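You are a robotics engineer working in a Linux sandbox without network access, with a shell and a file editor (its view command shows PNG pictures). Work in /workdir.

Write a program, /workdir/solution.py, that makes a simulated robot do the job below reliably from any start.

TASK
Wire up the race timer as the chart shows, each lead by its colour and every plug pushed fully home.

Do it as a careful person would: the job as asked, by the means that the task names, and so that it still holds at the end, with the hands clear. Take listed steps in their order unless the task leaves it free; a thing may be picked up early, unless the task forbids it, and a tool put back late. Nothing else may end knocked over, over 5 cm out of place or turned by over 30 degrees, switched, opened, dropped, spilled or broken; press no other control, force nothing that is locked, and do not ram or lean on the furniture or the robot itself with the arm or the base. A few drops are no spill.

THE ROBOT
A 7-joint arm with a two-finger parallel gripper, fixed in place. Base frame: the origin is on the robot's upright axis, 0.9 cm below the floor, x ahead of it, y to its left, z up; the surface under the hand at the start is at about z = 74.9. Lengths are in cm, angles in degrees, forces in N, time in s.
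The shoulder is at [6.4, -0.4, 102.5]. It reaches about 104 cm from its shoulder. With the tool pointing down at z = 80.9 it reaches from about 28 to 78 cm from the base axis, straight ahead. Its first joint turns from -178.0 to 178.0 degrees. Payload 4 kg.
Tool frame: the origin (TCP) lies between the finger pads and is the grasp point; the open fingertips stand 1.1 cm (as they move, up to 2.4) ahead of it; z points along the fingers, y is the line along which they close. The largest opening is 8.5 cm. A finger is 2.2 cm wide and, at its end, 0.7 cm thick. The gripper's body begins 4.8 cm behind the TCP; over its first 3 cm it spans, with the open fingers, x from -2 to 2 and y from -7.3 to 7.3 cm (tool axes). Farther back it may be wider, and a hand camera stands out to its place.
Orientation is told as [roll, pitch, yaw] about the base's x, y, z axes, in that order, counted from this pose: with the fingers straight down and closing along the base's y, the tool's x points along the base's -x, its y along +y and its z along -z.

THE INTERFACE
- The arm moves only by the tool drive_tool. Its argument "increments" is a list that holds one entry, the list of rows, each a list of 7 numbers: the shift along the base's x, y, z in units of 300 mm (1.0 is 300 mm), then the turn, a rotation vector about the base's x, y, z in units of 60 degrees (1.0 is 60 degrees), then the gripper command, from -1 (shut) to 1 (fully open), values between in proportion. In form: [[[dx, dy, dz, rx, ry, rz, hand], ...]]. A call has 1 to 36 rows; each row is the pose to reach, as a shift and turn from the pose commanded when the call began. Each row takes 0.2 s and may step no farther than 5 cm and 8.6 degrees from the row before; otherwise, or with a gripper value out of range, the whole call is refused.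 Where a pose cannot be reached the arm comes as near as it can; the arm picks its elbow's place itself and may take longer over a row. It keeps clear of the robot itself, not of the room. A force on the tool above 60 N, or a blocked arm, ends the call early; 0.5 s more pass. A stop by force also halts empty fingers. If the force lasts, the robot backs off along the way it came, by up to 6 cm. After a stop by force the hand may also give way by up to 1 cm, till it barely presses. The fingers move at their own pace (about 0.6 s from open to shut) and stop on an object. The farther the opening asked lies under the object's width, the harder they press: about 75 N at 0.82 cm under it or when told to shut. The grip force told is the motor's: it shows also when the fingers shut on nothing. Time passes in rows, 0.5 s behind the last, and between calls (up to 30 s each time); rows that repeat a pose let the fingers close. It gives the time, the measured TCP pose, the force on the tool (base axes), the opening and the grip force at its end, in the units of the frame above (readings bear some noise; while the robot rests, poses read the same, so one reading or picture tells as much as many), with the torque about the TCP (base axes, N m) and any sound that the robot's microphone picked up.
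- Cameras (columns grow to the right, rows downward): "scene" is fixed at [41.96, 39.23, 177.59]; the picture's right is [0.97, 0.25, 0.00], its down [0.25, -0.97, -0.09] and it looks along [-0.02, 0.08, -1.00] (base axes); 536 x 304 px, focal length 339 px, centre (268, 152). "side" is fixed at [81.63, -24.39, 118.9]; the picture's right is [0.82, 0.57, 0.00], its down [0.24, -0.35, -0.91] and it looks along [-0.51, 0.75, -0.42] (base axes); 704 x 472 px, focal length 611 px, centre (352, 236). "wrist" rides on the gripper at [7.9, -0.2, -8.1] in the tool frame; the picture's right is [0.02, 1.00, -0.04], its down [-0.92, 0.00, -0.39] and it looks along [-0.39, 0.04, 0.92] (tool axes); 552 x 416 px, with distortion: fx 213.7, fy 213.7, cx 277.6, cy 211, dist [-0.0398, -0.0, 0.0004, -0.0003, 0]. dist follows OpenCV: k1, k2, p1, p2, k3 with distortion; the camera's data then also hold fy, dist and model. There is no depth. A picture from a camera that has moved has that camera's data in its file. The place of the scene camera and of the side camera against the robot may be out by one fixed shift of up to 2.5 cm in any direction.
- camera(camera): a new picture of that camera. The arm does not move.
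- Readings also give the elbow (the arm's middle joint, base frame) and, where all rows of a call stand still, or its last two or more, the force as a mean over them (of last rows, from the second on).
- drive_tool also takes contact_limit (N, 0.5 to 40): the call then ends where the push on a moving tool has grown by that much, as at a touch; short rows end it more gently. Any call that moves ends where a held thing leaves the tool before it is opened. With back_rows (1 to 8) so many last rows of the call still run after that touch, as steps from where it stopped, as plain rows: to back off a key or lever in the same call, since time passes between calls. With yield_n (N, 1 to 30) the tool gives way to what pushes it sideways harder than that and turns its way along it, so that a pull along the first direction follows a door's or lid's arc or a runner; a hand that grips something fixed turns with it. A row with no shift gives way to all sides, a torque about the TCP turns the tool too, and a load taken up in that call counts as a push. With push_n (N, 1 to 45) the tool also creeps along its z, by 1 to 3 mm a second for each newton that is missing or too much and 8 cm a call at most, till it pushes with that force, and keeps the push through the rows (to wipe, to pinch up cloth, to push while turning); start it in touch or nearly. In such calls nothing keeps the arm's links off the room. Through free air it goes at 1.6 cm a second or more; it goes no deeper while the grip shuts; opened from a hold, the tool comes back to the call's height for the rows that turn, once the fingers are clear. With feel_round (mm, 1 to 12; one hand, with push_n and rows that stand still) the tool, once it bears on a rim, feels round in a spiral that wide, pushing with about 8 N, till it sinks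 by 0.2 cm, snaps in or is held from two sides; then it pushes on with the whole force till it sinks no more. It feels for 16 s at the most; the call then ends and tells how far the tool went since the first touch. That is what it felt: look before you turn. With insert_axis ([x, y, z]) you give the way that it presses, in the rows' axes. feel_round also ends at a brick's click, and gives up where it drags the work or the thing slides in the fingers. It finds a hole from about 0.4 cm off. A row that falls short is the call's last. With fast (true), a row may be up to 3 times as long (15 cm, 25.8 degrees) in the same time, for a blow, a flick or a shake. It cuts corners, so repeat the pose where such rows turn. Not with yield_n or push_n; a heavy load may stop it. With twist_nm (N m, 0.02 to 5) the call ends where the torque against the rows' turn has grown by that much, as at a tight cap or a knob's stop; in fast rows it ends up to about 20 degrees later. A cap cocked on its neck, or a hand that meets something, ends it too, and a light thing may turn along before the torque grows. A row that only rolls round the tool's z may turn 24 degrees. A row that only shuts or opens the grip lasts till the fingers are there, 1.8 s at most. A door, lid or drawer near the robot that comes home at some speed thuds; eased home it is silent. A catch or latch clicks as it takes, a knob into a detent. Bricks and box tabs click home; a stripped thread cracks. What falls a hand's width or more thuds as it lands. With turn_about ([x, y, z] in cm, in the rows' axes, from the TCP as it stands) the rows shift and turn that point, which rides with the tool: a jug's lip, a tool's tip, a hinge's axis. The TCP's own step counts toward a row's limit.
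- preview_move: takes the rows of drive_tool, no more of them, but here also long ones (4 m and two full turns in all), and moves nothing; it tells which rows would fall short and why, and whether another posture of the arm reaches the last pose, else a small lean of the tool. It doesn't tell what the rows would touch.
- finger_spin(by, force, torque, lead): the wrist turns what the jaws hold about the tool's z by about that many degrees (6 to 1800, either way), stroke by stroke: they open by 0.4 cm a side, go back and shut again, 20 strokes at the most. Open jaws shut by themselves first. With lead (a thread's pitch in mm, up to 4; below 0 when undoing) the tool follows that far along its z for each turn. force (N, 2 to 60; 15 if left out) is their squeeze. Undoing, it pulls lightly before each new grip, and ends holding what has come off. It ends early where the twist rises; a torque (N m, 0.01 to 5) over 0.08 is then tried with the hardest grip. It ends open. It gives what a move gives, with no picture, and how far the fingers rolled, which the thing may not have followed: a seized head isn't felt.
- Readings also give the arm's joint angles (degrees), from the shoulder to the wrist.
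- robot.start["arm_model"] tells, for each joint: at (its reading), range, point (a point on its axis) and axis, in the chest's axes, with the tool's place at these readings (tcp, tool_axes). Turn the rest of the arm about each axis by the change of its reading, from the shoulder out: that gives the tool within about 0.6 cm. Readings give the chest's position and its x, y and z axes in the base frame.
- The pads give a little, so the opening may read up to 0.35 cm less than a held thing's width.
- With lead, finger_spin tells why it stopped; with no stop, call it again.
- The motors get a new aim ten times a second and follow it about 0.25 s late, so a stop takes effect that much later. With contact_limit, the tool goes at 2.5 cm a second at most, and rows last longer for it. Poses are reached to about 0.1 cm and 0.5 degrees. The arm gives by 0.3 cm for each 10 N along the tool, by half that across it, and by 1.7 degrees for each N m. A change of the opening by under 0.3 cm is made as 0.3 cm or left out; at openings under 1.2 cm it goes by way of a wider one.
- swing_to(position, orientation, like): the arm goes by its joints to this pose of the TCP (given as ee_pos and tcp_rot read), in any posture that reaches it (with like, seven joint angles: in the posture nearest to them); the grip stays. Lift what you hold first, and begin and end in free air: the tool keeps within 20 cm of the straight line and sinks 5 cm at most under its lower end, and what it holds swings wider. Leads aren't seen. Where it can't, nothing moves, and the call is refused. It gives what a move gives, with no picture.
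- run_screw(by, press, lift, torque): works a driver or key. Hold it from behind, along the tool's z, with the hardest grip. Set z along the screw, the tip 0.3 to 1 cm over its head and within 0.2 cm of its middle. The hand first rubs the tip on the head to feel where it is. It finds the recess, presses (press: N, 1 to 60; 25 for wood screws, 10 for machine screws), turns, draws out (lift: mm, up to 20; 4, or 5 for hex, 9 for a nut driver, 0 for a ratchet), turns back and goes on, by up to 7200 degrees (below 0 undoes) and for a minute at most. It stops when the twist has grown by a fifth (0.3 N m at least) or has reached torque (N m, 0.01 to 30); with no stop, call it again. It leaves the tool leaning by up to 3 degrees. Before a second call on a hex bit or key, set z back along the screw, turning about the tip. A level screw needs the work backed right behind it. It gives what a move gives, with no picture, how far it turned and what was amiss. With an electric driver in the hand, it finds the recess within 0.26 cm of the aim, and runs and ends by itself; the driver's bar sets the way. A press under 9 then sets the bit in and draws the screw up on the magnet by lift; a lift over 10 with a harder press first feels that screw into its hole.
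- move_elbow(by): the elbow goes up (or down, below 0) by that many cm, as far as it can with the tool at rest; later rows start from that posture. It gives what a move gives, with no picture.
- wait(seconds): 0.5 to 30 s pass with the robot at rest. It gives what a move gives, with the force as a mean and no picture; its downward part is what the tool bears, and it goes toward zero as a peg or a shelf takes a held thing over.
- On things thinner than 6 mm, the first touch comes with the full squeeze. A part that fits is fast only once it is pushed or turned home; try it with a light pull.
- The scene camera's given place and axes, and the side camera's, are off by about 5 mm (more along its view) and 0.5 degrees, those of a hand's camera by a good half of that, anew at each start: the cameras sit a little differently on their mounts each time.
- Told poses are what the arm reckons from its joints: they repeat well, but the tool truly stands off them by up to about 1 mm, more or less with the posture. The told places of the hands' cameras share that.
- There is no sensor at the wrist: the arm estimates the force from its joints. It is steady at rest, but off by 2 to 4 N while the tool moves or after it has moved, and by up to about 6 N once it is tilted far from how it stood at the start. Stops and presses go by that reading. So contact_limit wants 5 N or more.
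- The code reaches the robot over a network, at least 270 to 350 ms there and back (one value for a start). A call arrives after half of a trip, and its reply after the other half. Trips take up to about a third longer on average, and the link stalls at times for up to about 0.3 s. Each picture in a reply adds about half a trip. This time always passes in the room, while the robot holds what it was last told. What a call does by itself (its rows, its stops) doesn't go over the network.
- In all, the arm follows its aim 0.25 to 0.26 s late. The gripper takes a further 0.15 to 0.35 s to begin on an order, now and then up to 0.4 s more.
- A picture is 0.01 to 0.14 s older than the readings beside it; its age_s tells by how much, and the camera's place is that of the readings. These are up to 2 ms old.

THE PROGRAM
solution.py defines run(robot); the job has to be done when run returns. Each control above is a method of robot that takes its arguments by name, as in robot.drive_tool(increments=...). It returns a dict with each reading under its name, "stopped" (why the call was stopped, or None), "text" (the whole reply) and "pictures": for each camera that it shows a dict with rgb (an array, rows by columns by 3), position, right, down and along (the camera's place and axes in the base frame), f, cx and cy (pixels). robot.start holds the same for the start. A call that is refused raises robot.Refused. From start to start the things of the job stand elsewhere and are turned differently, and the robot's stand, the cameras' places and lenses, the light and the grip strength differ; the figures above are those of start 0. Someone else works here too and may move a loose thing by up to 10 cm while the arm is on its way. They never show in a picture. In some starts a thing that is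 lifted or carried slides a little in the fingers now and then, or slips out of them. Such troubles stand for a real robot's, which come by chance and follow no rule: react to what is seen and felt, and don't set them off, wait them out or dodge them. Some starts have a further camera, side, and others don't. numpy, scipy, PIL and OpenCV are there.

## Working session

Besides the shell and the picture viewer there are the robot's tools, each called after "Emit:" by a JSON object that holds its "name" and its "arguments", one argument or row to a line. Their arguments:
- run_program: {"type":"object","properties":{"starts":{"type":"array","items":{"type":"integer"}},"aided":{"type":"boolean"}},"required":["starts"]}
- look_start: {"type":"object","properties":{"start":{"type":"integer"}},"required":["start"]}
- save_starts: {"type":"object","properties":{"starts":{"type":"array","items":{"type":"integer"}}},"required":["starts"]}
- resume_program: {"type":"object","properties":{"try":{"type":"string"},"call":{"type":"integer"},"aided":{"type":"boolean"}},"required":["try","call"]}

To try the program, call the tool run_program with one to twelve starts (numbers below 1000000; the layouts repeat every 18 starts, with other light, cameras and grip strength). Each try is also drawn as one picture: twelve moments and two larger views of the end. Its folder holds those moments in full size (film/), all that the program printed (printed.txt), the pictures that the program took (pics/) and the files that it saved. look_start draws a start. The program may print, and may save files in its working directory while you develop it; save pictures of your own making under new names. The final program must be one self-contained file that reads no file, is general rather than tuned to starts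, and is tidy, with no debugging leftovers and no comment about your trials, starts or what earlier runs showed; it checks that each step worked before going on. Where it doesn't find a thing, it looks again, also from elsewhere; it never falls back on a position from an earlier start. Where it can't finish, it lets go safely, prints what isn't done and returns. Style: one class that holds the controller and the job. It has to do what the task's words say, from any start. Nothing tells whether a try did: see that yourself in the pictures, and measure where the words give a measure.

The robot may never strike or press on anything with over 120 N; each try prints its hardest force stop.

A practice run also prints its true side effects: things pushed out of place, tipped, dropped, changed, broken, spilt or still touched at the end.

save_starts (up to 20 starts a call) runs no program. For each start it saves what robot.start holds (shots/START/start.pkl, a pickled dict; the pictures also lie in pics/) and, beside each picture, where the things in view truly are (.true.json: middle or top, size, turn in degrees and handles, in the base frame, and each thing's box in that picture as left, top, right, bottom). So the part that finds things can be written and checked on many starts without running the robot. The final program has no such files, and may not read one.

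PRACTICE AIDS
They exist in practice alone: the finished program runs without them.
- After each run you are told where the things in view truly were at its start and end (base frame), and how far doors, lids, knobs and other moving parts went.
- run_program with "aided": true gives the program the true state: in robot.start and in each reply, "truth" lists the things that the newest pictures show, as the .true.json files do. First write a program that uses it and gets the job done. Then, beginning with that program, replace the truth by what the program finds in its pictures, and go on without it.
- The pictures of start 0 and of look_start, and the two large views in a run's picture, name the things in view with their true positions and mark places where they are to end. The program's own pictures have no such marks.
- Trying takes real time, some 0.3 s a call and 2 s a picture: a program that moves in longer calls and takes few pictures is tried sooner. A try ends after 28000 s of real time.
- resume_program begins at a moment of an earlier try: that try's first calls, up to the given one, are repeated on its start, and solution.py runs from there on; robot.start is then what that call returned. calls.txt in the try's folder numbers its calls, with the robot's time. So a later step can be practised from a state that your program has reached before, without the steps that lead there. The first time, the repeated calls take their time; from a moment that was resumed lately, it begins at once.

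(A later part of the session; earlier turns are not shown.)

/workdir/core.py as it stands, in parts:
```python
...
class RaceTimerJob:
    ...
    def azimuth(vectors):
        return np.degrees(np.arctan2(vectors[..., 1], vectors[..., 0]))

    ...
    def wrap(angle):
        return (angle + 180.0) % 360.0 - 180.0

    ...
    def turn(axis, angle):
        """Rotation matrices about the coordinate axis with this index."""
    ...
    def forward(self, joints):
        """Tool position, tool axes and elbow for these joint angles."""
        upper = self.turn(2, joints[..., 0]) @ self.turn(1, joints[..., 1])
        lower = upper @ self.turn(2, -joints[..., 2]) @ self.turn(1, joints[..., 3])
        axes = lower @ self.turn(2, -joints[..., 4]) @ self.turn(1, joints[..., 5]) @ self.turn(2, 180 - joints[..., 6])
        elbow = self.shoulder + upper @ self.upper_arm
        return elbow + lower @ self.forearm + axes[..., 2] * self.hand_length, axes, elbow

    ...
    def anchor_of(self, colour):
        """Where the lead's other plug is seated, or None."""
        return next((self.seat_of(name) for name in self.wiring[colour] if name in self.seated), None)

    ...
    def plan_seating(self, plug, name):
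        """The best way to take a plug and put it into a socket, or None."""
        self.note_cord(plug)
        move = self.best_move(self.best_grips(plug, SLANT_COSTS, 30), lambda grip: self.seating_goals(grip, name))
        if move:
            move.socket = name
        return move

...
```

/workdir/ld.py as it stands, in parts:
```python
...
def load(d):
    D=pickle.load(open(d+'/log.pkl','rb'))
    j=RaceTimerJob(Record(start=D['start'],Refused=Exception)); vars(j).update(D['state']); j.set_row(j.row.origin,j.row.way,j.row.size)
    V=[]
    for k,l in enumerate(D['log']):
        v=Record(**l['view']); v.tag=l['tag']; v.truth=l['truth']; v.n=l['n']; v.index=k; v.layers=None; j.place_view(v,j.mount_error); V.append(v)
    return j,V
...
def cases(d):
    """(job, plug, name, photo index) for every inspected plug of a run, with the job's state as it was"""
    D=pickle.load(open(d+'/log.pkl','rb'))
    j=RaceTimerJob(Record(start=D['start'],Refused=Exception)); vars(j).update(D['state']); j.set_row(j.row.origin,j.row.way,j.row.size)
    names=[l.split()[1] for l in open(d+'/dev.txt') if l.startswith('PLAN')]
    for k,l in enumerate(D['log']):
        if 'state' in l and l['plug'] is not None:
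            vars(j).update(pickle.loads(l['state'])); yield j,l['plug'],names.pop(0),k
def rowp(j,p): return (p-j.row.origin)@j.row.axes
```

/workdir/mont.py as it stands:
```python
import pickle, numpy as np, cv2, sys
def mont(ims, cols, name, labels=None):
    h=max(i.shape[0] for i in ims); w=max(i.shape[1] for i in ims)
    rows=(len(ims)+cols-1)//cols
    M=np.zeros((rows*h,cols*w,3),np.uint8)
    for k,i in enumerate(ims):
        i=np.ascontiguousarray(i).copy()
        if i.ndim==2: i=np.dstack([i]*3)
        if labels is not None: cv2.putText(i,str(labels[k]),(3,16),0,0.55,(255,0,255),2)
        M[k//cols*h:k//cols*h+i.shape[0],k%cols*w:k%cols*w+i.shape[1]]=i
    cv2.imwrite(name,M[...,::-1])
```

```bash
cd /workdir && cat > t48.py <<'E'
import re,glob,sys,numpy as np
np.set_printoptions(precision=1,suppress=True,linewidth=200)
SO={"DISPLAY":-25.5,"D":-15.5,"A":15.5,"SUPPLY":25.5}
def P(l):
    m=re.search(r'\[\s*(\S+)\s+(\S+)\s+(\S+?)\s*\] az(\S+) tilt(\S+)',l); return np.array([float(x) for x in m.groups()])
lev=lambda a:np.array([np.cos(np.radians(a)),np.sin(np.radians(a))])
rows=[]
for d in sorted(glob.glob('runs/0*')):
    if int(d[5:8])<int(sys.argv[1]): continue
    try: T=open(d+'/dev.txt').read()
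    except: continue
    B=T.split('LOCATE ')[1:]
    for c in ('yellow','blue'):
        b=[x for x in B if x.startswith(c)]
        for i,x in enumerate(b[:-1]):
            m=re.search(r'\n(\w+) True t',x)
            if not m: continue
            try:
                name=m.group(1); L=x.split('\n'); two=[P(l) for l in L[1:3]]
                k=[j for j,l in enumerate(L) if l.startswith('PLAN '+name+' ')][0]; p1=P(L[k-1]); h=float(re.search(r'head (\S+)',L[k]).group(1))
                p2=max(two,key=lambda p:np.linalg.norm(p[:2]-p1[:2])); o=p2[:2]-p1[:2]
                s=o@lev(p1[3]+90); v=-o@lev(p1[3]); curl=(h-90*np.sign(s)+180)%360-180
                q=P(b[i+1].split('\n')[1]); r=q[:2]-[0,SO[name]]
                seq=' '.join(re.search(r'CHOSEN (\w+)',y).group(1)[:2] for y in b[i+1:])
                rows.append((abs(curl),'%-14s %s %-7s rest %4.1f up %4.1f dAz %4.0f curl %4.0f -> d %4.1f dir %4.0f x %4.1f z %4.1f az %4.0f tilt %3.0f  %s'%(d[5:],c[0],name,abs(s),v,((p2[3]-p1[3]+180)%360-180)*np.sign(s),curl,np.linalg.norm(r),np.degrees(np.arctan2(r[1],r[0])),q[0],q[2],q[3],q[4],seq)))
            except Exception as e: pass
            break
for r in sorted(rows): print(r[1])
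E
python3 t48.py 19
```

```text
019_start66    y SUPPLY  rest 14.1 up  4.4 dAz   34 curl   -5 -> d  8.7 dir  -20 x  8.2 z -2.3 az -125 tilt  49  A
019_start67    y SUPPLY  rest  3.8 up -3.6 dAz  -66 curl   -5 -> d  9.9 dir    1 x  9.9 z -1.8 az -144 tilt  27  A
022_start84    y SUPPLY  rest 14.1 up  4.4 dAz   34 curl   -5 -> d  8.9 dir   -9 x  8.8 z -2.0 az -138 tilt  39  A
022_start85    y SUPPLY  rest  5.0 up -3.2 dAz  -58 curl   -5 -> d  8.6 dir   -0 x  8.6 z -2.0 az -150 tilt  39  A
022_start86    y SUPPLY  rest 12.9 up  4.1 dAz   25 curl   -5 -> d 10.3 dir  -20 x  9.6 z -2.5 az -105 tilt  47  A
022_start87    y SUPPLY  rest  7.4 up  5.7 dAz   -6 curl   -5 -> d  8.3 dir   17 x  7.9 z -1.8 az -128 tilt  39  A
036_start86    y SUPPLY  rest 12.8 up  4.3 dAz   26 curl   -5 -> d  9.2 dir   -8 x  9.2 z -2.5 az -113 tilt  47  A
019_start66    b DISPLAY rest 10.0 up -0.3 dAz   -2 curl   10 -> d  9.6 dir   -0 x  9.6 z -1.2 az -154 tilt  14  D
019_start67    b DISPLAY rest 11.9 up -3.3 dAz   20 curl   10 -> d 11.1 dir    6 x 11.0 z -1.5 az  -51 tilt  28  D
022_start85    b DISPLAY rest 12.3 up -2.5 dAz   22 curl   10 -> d 10.2 dir    8 x 10.1 z -1.1 az  -73 tilt  11  D
022_start86    b DISPLAY rest  4.7 up -6.0 dAz  -32 curl   10 -> d 10.0 dir    5 x  9.9 z -1.7 az -101 tilt  26  D
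022_start87    b DISPLAY rest 10.0 up -2.1 dAz  -13 curl   10 -> d 10.3 dir   -9 x 10.2 z -2.1 az  -93 tilt  53  D
030_start86    b DISPLAY rest  4.5 up -6.1 dAz  -33 curl   10 -> d  9.8 dir    3 x  9.8 z -1.6 az -114 tilt  23  D
036_start86    b DISPLAY rest  4.5 up -6.1 dAz  -33 curl   10 -> d 11.3 dir    2 x 11.3 z -1.4 az  -73 tilt   9  D
037_start1013  y SUPPLY  rest  4.0 up -0.7 dAz  -20 curl  -10 -> d  5.9 dir   -8 x  5.8 z -1.4 az -158 tilt  21  pu A
019_start59    b DISPLAY rest  9.9 up -4.6 dAz  -11 curl   15 -> d 10.8 dir    1 x 10.8 z -1.5 az   91 tilt  31  D
022_start1013  b DISPLAY rest  8.2 up -6.8 dAz  -14 curl   15 -> d 11.3 dir   -5 x 11.2 z -2.1 az   84 tilt  49  D
022_start1013  y SUPPLY  rest  4.0 up -0.7 dAz  -19 curl  -15 -> d  6.3 dir  -15 x  6.1 z -1.6 az -143 tilt  20  pu pu A
022_start77    y SUPPLY  rest  4.2 up -0.4 dAz  -20 curl  -15 -> d  6.1 dir  -16 x  5.8 z -1.5 az -146 tilt  25  pu A
030_start1013  y SUPPLY  rest  3.9 up -0.8 dAz  -20 curl  -15 -> d  5.7 dir   -1 x  5.7 z -1.5 az  170 tilt  20  pu A
030_start59    b DISPLAY rest  9.9 up -4.6 dAz  -11 curl   15 -> d 10.5 dir    1 x 10.5 z -1.6 az   94 tilt  33  D D
037_start71    b DISPLAY rest  2.9 up -5.7 dAz  -32 curl   30 -> d  8.5 dir   23 x  7.9 z -1.3 az  -99 tilt  20  D
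019_start55    y SUPPLY  rest 10.9 up  0.0 dAz   -8 curl  -35 -> d  9.8 dir  -25 x  8.9 z -1.5 az  157 tilt  23  A
019_start56    b DISPLAY rest  8.5 up -5.0 dAz  -31 curl   35 -> d  8.4 dir   20 x  7.9 z -2.1 az  -97 tilt  61  D
019_start62    b DISPLAY rest  7.0 up -4.3 dAz  -23 curl   35 -> d  8.7 dir   24 x  7.9 z -1.7 az  -98 tilt  33  D
019_start71    b DISPLAY rest  2.8 up -5.7 dAz  -33 curl   35 -> d  8.7 dir   27 x  7.8 z -1.6 az  -66 tilt  34  D
022_start77    b DISPLAY rest  9.5 up -5.9 dAz  -10 curl  -35 -> d  8.5 dir   -8 x  8.4 z -2.4 az  100 tilt  54  D
022_start88    y SUPPLY  rest 10.8 up  5.1 dAz    8 curl  -35 -> d 10.8 dir  -15 x 10.5 z -1.5 az   94 tilt  16  A
022_start89    b DISPLAY rest  3.9 up -5.8 dAz  -27 curl   35 -> d  9.3 dir   30 x  8.1 z -1.2 az  -65 tilt  16  D
030_start1013  b DISPLAY rest  8.1 up -7.0 dAz  -14 curl  -35 -> d  8.6 dir  -11 x  8.5 z -2.3 az  102 tilt  57  D
030_start71    b DISPLAY rest  2.8 up -5.7 dAz  -31 curl   35 -> d  8.9 dir   29 x  7.8 z -1.2 az  -90 tilt  20  D
030_start88    y SUPPLY  rest 10.8 up  5.1 dAz    8 curl  -35 -> d 10.8 dir  -16 x 10.4 z -1.5 az   92 tilt  17  A
030_start91    y SUPPLY  rest 10.8 up -0.2 dAz   -9 curl  -35 -> d  9.2 dir  -26 x  8.3 z -1.6 az  169 tilt  33  A
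030_start92    b DISPLAY rest  8.5 up -4.9 dAz  -32 curl   35 -> d  8.7 dir   28 x  7.7 z -2.3 az  -90 tilt  62  D
030_start93    b D       rest 11.8 up -0.1 dAz   -3 curl  -35 -> d 10.1 dir  -49 x  6.6 z -2.1 az -141 tilt  53  DI
030_start93    y SUPPLY  rest 10.3 up  7.6 dAz   28 curl  -35 -> d  8.8 dir  -11 x  8.7 z -1.6 az -172 tilt  24  A
030_start94    b DISPLAY rest  7.7 up -0.2 dAz   -3 curl   35 -> d  5.7 dir   11 x  5.6 z -1.7 az -106 tilt  43  pu D
037_start1013  b DISPLAY rest  8.3 up -6.8 dAz  -14 curl  -35 -> d  8.7 dir   -8 x  8.6 z -2.7 az   96 tilt  78  D
037_start91    y SUPPLY  rest 10.8 up -0.2 dAz   -9 curl  -35 -> d  9.2 dir  -27 x  8.2 z -2.0 az -177 tilt  39  A
019_start4     b DISPLAY rest  7.9 up  0.1 dAz   -1 curl   40 -> d  6.3 dir   15 x  6.1 z -1.5 az  -95 tilt  38  pu D
019_start4     y SUPPLY  rest 13.6 up -1.3 dAz   11 curl  -40 -> d  8.2 dir  -45 x  5.8 z -2.1 az  162 tilt  48  A A
019_start55    b DISPLAY rest 11.1 up  0.2 dAz   -8 curl   40 -> d  9.3 dir   14 x  9.0 z -2.5 az  -78 tilt  57  D
019_start58    b D       rest  7.8 up  0.0 dAz   -2 curl  -40 -> d  8.6 dir  -28 x  7.6 z -1.1 az   69 tilt  17  DI
019_start59    y SUPPLY  rest  4.5 up -0.2 dAz  -19 curl   40 -> d  5.8 dir   18 x  5.5 z -1.9 az  -91 tilt  30  pu A
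019_start61    y A       rest 10.6 up  2.8 dAz   -4 curl   40 -> d  6.6 dir   22 x  6.1 z -2.1 az -133 tilt  47  SU
019_start62    y SUPPLY  rest 14.8 up -0.2 dAz   37 curl  -40 -> d 11.6 dir  -37 x  9.3 z -1.5 az  -48 tilt  11  A
019_start63    b DISPLAY rest 14.0 up  8.5 dAz   50 curl   40 -> d  6.9 dir   18 x  6.6 z -2.1 az -107 tilt  58  pu D
019_start63    y SUPPLY  rest 10.5 up  0.7 dAz   23 curl  -40 -> d  9.4 dir  -32 x  8.0 z -1.4 az   -8 tilt  12  A
019_start71    y SUPPLY  rest 10.1 up -0.2 dAz  -21 curl  -40 -> d 10.8 dir  -44 x  7.8 z -1.9 az -144 tilt  36  A
022_start88    b D       rest  8.4 up -3.7 dAz   14 curl  -40 -> d 12.2 dir  -52 x  7.6 z -2.2 az  -72 tilt  65  DI
022_start89    y SUPPLY  rest 10.1 up -0.1 dAz  -22 curl  -40 -> d 10.9 dir  -43 x  8.0 z -1.7 az -150 tilt  32  A
030_start4     b DISPLAY rest  8.0 up  0.1 dAz   -1 curl   40 -> d  6.7 dir   13 x  6.5 z -1.4 az  -94 tilt  37  D
030_start4     y SUPPLY  rest 12.6 up -2.2 dAz    3 curl  -40 -> d  8.1 dir  -48 x  5.4 z -2.2 az  169 tilt  56  A
030_start59    y A       rest  4.3 up -1.2 dAz  -19 curl   40 -> d  9.5 dir   28 x  8.4 z -1.8 az    2 tilt  20  SU
030_start6     y SUPPLY  rest  9.4 up  3.0 dAz   16 curl  -40 -> d  7.2 dir  -23 x  6.6 z -1.8 az  102 tilt  21  A
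030_start71    y SUPPLY  rest 10.1 up -0.2 dAz  -21 curl  -40 -> d 10.5 dir  -35 x  8.6 z -2.0 az -169 tilt  28  A
030_start88    b D       rest  8.4 up -3.7 dAz   14 curl  -40 -> d 12.3 dir  -52 x  7.5 z -2.2 az  -72 tilt  65  DI
030_start90    y SUPPLY  rest 11.3 up -1.3 dAz   -5 curl  -40 -> d 11.5 dir  -36 x  9.3 z -1.6 az   65 tilt  12  A
030_start91    b DISPLAY rest 11.1 up -0.6 dAz   -8 curl   40 -> d  9.7 dir   19 x  9.1 z -2.3 az  -70 tilt  55  D
036_start2023  y SUPPLY  rest 10.2 up -4.0 dAz   -5 curl  -40 -> d 12.6 dir  -35 x 10.4 z -1.6 az  -10 tilt  19  A
036_start90    y SUPPLY  rest 11.3 up -1.3 dAz   -5 curl  -40 -> d 11.6 dir  -34 x  9.6 z -1.5 az   94 tilt   8  A
037_start2023  y SUPPLY  rest 10.2 up -4.0 dAz   -5 curl  -40 -> d 12.5 dir  -34 x 10.4 z -1.6 az    9 tilt  21  A
037_start90    y SUPPLY  rest 11.3 up -1.3 dAz   -5 curl  -40 -> d 11.6 dir  -34 x  9.5 z -1.6 az   83 tilt   9  A
037_start91    b DISPLAY rest 11.1 up -0.8 dAz   -9 curl   40 -> d  9.6 dir   19 x  9.1 z -2.3 az  -70 tilt  58  D
037_start94    b D       rest  7.8 up -0.0 dAz   -2 curl  -40 -> d  8.6 dir  -24 x  7.8 z -1.4 az   60 tilt  26  DI
037_start94    y SUPPLY  rest 13.4 up -0.1 dAz   10 curl  -40 -> d  8.9 dir  -52 x  5.5 z -2.2 az  177 tilt  45  A
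037_start71    y SUPPLY  rest 10.1 up -0.1 dAz  -21 curl  -45 -> d 10.0 dir  -30 x  8.7 z -1.7 az  152 tilt  25  A
019_start56    y A       rest  5.9 up -4.3 dAz  -66 curl   50 -> d  9.5 dir   45 x  6.7 z -2.3 az  -90 tilt  56  pu pu SU
019_start6     y SUPPLY  rest  9.4 up  3.0 dAz   16 curl  -50 -> d  6.8 dir  -22 x  6.3 z -1.7 az  106 tilt  28  pu A
030_start92    y A       rest  5.9 up -4.3 dAz  -67 curl   50 -> d  6.7 dir   39 x  5.2 z -2.2 az -119 tilt  72  pu SU
036_start6     y SUPPLY  rest  9.4 up  3.0 dAz   16 curl  -50 -> d  7.1 dir  -21 x  6.7 z -1.6 az  120 tilt  26  A
019_start58    y A       rest 11.1 up  2.6 dAz  -12 curl   75 -> d  6.2 dir   47 x  4.2 z -2.5 az -103 tilt  65  pu pu pu pu SU
030_start86    y SUPPLY  rest 12.8 up  4.3 dAz   26 curl  -75 -> d 11.8 dir  -60 x  5.8 z -1.7 az   -5 tilt  16  pu A
030_start94    y A       rest 10.9 up  2.5 dAz  -15 curl   75 -> d  7.6 dir   48 x  5.1 z -2.4 az -103 tilt  52  pu pu pu pu SU
019_start61    b DISPLAY rest  6.9 up  2.4 dAz   -4 curl   85 -> d  6.7 dir   57 x  3.7 z -1.5 az  -51 tilt  38  pu pu la D
033_start2023  b DISPLAY rest  6.8 up  2.3 dAz   -4 curl   85 -> d  8.1 dir   54 x  4.7 z -1.5 az  -35 tilt  36  pu D
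036_start2023  b DISPLAY rest  6.8 up  2.3 dAz   -4 curl   85 -> d  8.1 dir   54 x  4.8 z -1.5 az  -35 tilt  37  D
037_start2023  b DISPLAY rest  6.8 up  2.3 dAz   -4 curl   85 -> d  8.2 dir   53 x  4.9 z -1.5 az  -34 tilt  36  D
019_start6     b DISPLAY rest  9.2 up -2.5 dAz   12 curl   90 -> d 10.7 dir   55 x  6.2 z -1.7 az   19 tilt  41  D
030_start6     b DISPLAY rest  9.2 up -2.5 dAz   12 curl   90 -> d 10.8 dir   55 x  6.2 z -1.7 az   15 tilt  40  D D la D
036_start6     b DISPLAY rest  9.2 up -2.7 dAz   12 curl   90 -> d 10.2 dir   53 x  6.2 z -1.7 az    2 tilt  45  D
030_start90    b DISPLAY rest  6.0 up -5.9 dAz  -13 curl   95 -> d  7.2 dir   32 x  6.1 z -2.3 az  -37 tilt  57  D D
036_start90    b DISPLAY rest  6.0 up -5.9 dAz  -12 curl   95 -> d  7.2 dir   32 x  6.1 z -2.3 az  -39 tilt  56  D
037_start90    b DISPLAY rest  6.0 up -5.9 dAz  -12 curl   95 -> d  7.2 dir   33 x  6.1 z -2.4 az  -39 tilt  61  D
022_start84    b DISPLAY rest 10.0 up -0.4 dAz   -2 curl  110 -> d 11.9 dir   63 x  5.5 z -1.1 az   22 tilt  10  pu D
```

```bash
cd /workdir && grep -l "pickle.load" x*.py; cat x11.py | tail -20; grep -l "plan_seating" t*.py; ls off*.py lib*.py 2>/dev/null; head -30 $(grep -l "plan_seating" t*.py | tail -1)
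```

```text
        r=super().press(grip,axes,idle,limit); dprint('PRESS',limit,s.snapped,'tool-home',s.measured_pose()[0]-s.home,'room %.2f'%s.finger_room()); return r
    def push_by_shoulder(s,*a):
        dprint('SHOULDER',s.snapped); super().push_by_shoulder(*a)
    def insert(s,grip,name,home,axes):
        s.home=home; r=super().insert(grip,name,home,axes); dprint('INSERT',r); return r
    def plug_in(s,move):
        s.tag='in'; r=super().plug_in(move); name=move.socket; c=move.grip.colour
        s.tag='after'; s.photo(); t=s.nearest(c,s.seat_of(name))
        dprint('AFTER',name,'true body bottom - ring',t and np.array(t['centre'])-s.sockets[name]+UP*((PINS[c][0]-0.9)/2-1.5)*s.row.size,t and t.get('tilt'))
        dprint(name,name in s.seated,'t',s.robot.t,'call',s.robot.n)
        if name not in s.seated: print(name,'failed')
class Weak(Exp):
    def insert(s,grip,*a):
        if s.opening==0 and s.reading['gripper_force']>35:
            s.drive(opening=1.25,rest=3); grip.firm_push=np.clip(0.55*s.reading['gripper_force'],10,20); dprint('WEAK',s.reading['gripper_force'])
        return super().insert(grip,*a)
def run(robot):
    j=Weak(robot)
    try: j.run()
    finally: j.dump()
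t25.py
from ld import *
for d in sys.argv[1:]:
    old=[l for l in open(d+'/dev.txt') if l.startswith('PLAN')]
    for (j,p,name,k),o in zip(cases(d),old):
        p.cord=0.; t=time.time(); m=j.plan_seating(p,name)
        def f(m):
            if not m: return 'None'
            pos,ax,_=j.forward(m.route[-1]); return '%.0f/%.0f s%d h%.0f'%(m.grip.cost,m.cost,m.grip.slant,j.wrap(j.azimuth(ax[:,2])-j.row.heading))+('' if m.socket else ' to %s'%rowp(j,pos+ax@m.grip.hold)[:2].round())
        if not m or m.cost>23 or 'socket None' in o:
            print(d.split('start')[1],k,name,rowp(j,p.position)[:2].round(),'az%.0f'%j.wrap(j.azimuth(p.axes[:,2])-j.row.heading),'old',' '.join(o.split()[3:8]),'| seat',f(m),*(['| lay',f(j.plan_laying(p)),'| pull',f(j.plan_cord_pull(p.colour,p))] if not m or m.cost>28 else []),'%.0fs'%(time.time()-t))
```

```bash
cd /workdir && cat ld.py; cat > t49.py <<'E'
from ld import *
import re
# first plug of the short leads: every pairing, with the askew angle that results
for d in sys.argv[1:]:
    D=pickle.load(open(d+'/log.pkl','rb'))
    seen=set()
    for j,p,name,k in cases(d):
        c=p.colour
        if c not in('yellow','blue') or j.anchor_of(c) is not None or c in seen: continue
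        seen.add(c)
        blk=[b for b in open(d+'/dev.txt').read().split('LOCATE ')[1:] if b.startswith(c)][0].split('\n')[1:3]
        P=[]
        for l in blk:
            v=[float(x) for x in re.search(r'\[\s*(\S+)\s+(\S+)\s+(\S+?)\s*\] az(\S+) tilt(\S+)',l).groups()]
            P.append(Record(colour=c,position=j.row.origin+j.row.axes@v[:3],axes=j.turn(2,v[3]+j.row.heading)@j.turn(1,90.),flat=True,cord=0.))
        P.sort(key=lambda q:-abs(rowp(j,q.position)[1]))
        out=[]
        for q,w in zip(P,('outer','inner')):
            for n in j.wiring[c]:
                m=j.plan_seating(q,n)
                if not m: out.append('%s>%-2s None        '%(w,n[:2])); continue
                pos,ax,_=j.forward(m.route[-1]); side=np.sign((q.tether-m.grip.position)@m.grip.axes[:,1])
                out.append('%s>%-2s %4.1f/%4.1f a%4.0f'%(w,n[:2],m.grip.cost,m.cost,j.wrap(j.azimuth(side*ax[:,1])-j.row.heading)))
        print(d[5:].ljust(14),c[0],' | '.join(out),flush=True)
E
time python3 t49.py runs/030_* runs/037_start2023 runs/022_start84 runs/022_start85 runs/022_start87
```

```text
from core import *
from mont import mont
import sys,glob
def load(d):
    D=pickle.load(open(d+'/log.pkl','rb'))
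    j=RaceTimerJob(Record(start=D['start'],Refused=Exception)); vars(j).update(D['state']); j.set_row(j.row.origin,j.row.way,j.row.size)
    V=[]
    for k,l in enumerate(D['log']):
        v=Record(**l['view']); v.tag=l['tag']; v.truth=l['truth']; v.n=l['n']; v.index=k; v.layers=None; j.place_view(v,j.mount_error); V.append(v)
    return j,V
if __name__=='__main__':
    j,V=load(sys.argv[1]); 
    if len(sys.argv)>2: V=eval('V[%s]'%sys.argv[2]) if ':' in sys.argv[2] else [V[int(k)] for k in sys.argv[2].split(',')]
    mont([v.rgb for v in V],3 if len(V)<=9 else 4,'v/a.png',['%d %s'%(v.index,v.tag) for v in V])
RUNS=sorted(glob.glob('runs/00[78]_*'),key=lambda d:int(d.split('start')[1]))
def true_plugs(j,V):
    out=[]
    for v in V:
        for t in v.truth or []:
            if 'plug' in t['name'] and all(np.linalg.norm(np.array(t['centre'])-o.raw)>1 for o in out):
                c=t['name'].split()[0]; a=j.level(t['yaw']-90.); ti=np.radians(t['tilt']); d=a*np.sin(ti)-UP*np.cos(ti)
                y=np.cross(UP,a)
                out.append(Record(colour=c,raw=np.array(t['centre']),position=np.array(t['centre'])-d*(PINS[c][0]-0.9)/2*j.row.size,axes=np.array([np.cross(y,d),y,d]).T,size=t['size'],tilt=t['tilt']))
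    return out
def show_layer(j,v,c,plugs=()):
    L=j.layer(v,c); im=(v.rgb*0.6).astype(np.uint8)
    im[~L.known]=(90,0,90); im[L.clear<500]//=2; im[L.faint]=(0,160,160); 
    a=(L.cover*L.known)[...,None]; im=(im*(1-a)+255*a).astype(np.uint8)
    for p in plugs: draw(j,v,im,p)
    return im
def draw(j,v,im,p,s=1,o=(0,0),col=(255,0,255)):
    h=BODY_HALF*j.row.size; P=np.vstack([np.array(list(product((-1,1),repeat=3)))*h,[0,0,h[2]],[0,0,h[2]+PINS[p.colour][0]*j.row.size]])
    px=(j.project(v,p.position+P@p.axes.T)[0]-o+.5)*s-.5
    for a,b in [(a,a+st) for st in(1,2,4) for a in range(8) if not a&st]+[(8,9)]:
        cv2.line(im,tuple((px[a]*16).astype(int).tolist()),tuple((px[b]*16).astype(int).tolist()),col,1,cv2.LINE_AA,4)
def cases(d):
    """(job, plug, name, photo index) for every inspected plug of a run, with the job's state as it was"""
    D=pickle.load(open(d+'/log.pkl','rb'))
    j=RaceTimerJob(Record(start=D['start'],Refused=Exception)); vars(j).update(D['state']); j.set_row(j.row.origin,j.row.way,j.row.size)
    names=[l.split()[1] for l in open(d+'/dev.txt') if l.startswith('PLAN')]
    for k,l in enumerate(D['log']):
        if 'state' in l and l['plug'] is not None:
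            vars(j).update(pickle.loads(l['state'])); yield j,l['plug'],names.pop(0),k
def rowp(j,p): return (p-j.row.origin)@j.row.axes
030_start1013  y outer>SU  2.0/12.5 a -15 | outer>A   2.0/12.8 a -15 | inner>SU  2.1/11.1 a  40 | inner>A   2.1/ 9.6 a  10
030_start1013  b outer>DI  0.3/15.8 a 100 | outer>D   1.7/15.1 a  40 | inner>DI  0.5/ 8.8 a -35 | inner>D   0.5/ 9.8 a -35
030_start4     b outer>DI  0.9/10.8 a  40 | outer>D   0.9/11.2 a  40 | inner>DI  0.9/10.0 a -35 | inner>D   0.9/10.9 a -40
030_start4     y outer>SU None         | outer>A  None         | inner>SU  8.2/22.8 a  95 | inner>A   8.2/21.6 a  75
030_start59    b outer>DI  3.2/17.1 a  15 | outer>D   3.2/17.4 a  20 | inner>DI  0.5/ 8.6 a -35 | inner>D   0.5/ 9.7 a -35
030_start59    y outer>SU  9.2/25.9 a  35 | outer>A   6.9/23.9 a -35 | inner>SU 14.7/26.8 a  35 | inner>A   0.6/11.1 a  40
030_start6     b outer>DI  1.8/16.9 a  90 | outer>D   1.8/11.0 a  40 | inner>DI  1.8/17.1 a -85 | inner>D   1.8/12.2 a -40
030_start6     y outer>SU  7.0/15.1 a -40 | outer>A   7.0/16.1 a -40 | inner>SU  3.2/21.8 a 140 | inner>A   3.2/22.0 a 135
030_start71    y outer>SU  0.9/12.3 a -40 | outer>A   1.8/15.0 a -40 | inner>SU  4.5/25.7 a 135 | inner>A   4.5/28.1 a 155
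030_start71    b outer>DI  0.9/10.1 a  35 | outer>D   2.1/10.4 a  10 | inner>DI  0.8/11.9 a -40 | inner>D   0.8/11.5 a -40
030_start86    y outer>SU  0.5/14.0 a -75 | outer>A   0.5/13.8 a  35 | inner>SU  6.7/15.6 a  40 | inner>A   6.7/15.2 a  35
030_start86    b outer>DI  1.6/12.9 a  10 | outer>D   0.5/13.8 a  35 | inner>DI  3.5/13.9 a -20 | inner>D   3.5/16.4 a -25
030_start88    b outer>DI  6.5/22.8 a  30 | outer>D   6.5/19.3 a  10 | inner>DI  0.9/11.7 a -40 | inner>D   0.9/11.4 a -40
030_start88    y outer>SU 20.9/36.3 a -35 | outer>A  20.9/35.9 a -35 | inner>SU 14.9/35.2 a 145 | inner>A  14.9/35.3 a 145
030_start90    y outer>SU  3.6/11.9 a -40 | outer>A   3.6/12.3 a -40 | inner>SU  7.6/26.6 a 140 | inner>A   7.6/22.2 a  65
030_start90    b outer>DI  1.8/18.3 a  95 | outer>D   1.8/11.7 a  40 | inner>DI  2.5/15.7 a -40 | inner>D   2.1/13.9 a -40
030_start91    y outer>SU  0.9/12.3 a -35 | outer>A   0.9/12.2 a -35 | inner>SU  0.8/23.1 a 140 | inner>A   0.8/22.4 a 140
030_start91    b outer>DI  0.9/12.3 a  40 | outer>D   0.9/11.2 a  40 | inner>DI  8.2/17.2 a -35 | inner>D   3.5/16.2 a -40
030_start92    y outer>SU None         | outer>A  None         | inner>SU  2.4/16.1 a  80 | inner>A   2.4/14.5 a  50
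030_start92    b outer>DI  1.1/10.7 a  35 | outer>D   0.9/11.2 a  40 | inner>DI  0.8/11.7 a -40 | inner>D   0.8/11.5 a -40
030_start93    y outer>SU  1.0/11.1 a -35 | outer>A   1.0/10.8 a -35 | inner>SU  1.8/21.4 a 140 | inner>A   0.9/21.1 a 140
030_start93    b outer>DI None         | outer>D  None         | inner>DI  0.8/11.6 a -35 | inner>D   0.8/11.7 a -35
030_start94    y outer>SU None         | outer>A  None         | inner>SU  8.4/23.1 a  95 | inner>A   8.4/21.9 a  75
030_start94    b outer>DI  7.0/22.1 a  35 | outer>D   7.0/24.2 a  35 | inner>DI  0.9/16.3 a -40 | inner>D   1.2/13.7 a -35
037_start2023  b outer>DI  1.7/16.9 a  85 | outer>D   1.7/12.2 a  40 | inner>DI  2.1/18.0 a -90 | inner>D   2.1/11.2 a -40
037_start2023  y outer>SU  2.7/11.4 a -40 | outer>A   2.7/12.5 a -40 | inner>SU 23.2/43.1 a  45 | inner>A  23.2/39.9 a  35
022_start84    y outer>SU  2.2/13.6 a  -5 | outer>A   2.2/13.8 a -10 | inner>SU 12.5/22.7 a  30 | inner>A   0.9/15.0 a  40
022_start84    b outer>DI  0.9/17.3 a 110 | outer>D   0.9/16.3 a  35 | inner>DI  0.9/10.6 a -35 | inner>D   0.9/11.4 a -40
022_start85    b outer>DI  2.3/14.3 a  10 | outer>D   0.9/14.2 a  35 | inner>DI  0.9/11.7 a -40 | inner>D   0.9/11.7 a -40
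022_start85    y outer>SU  2.4/12.7 a  -5 | outer>A   0.9/12.5 a  35 | inner>SU 14.1/22.3 a  35 | inner>A  13.5/22.0 a  40
022_start87    b outer>DI  2.2/13.6 a  10 | outer>D   0.8/12.8 a  35 | inner>DI  0.8/11.8 a -40 | inner>D   0.8/11.7 a -40
022_start87    y outer>SU  2.3/12.3 a  -5 | outer>A   2.3/13.7 a -10 | inner>SU  0.9/ 9.9 a  45 | inner>A   0.9/ 9.1 a  35
real	1m39.759s
user	1m35.523s
sys	0m0.999s
```

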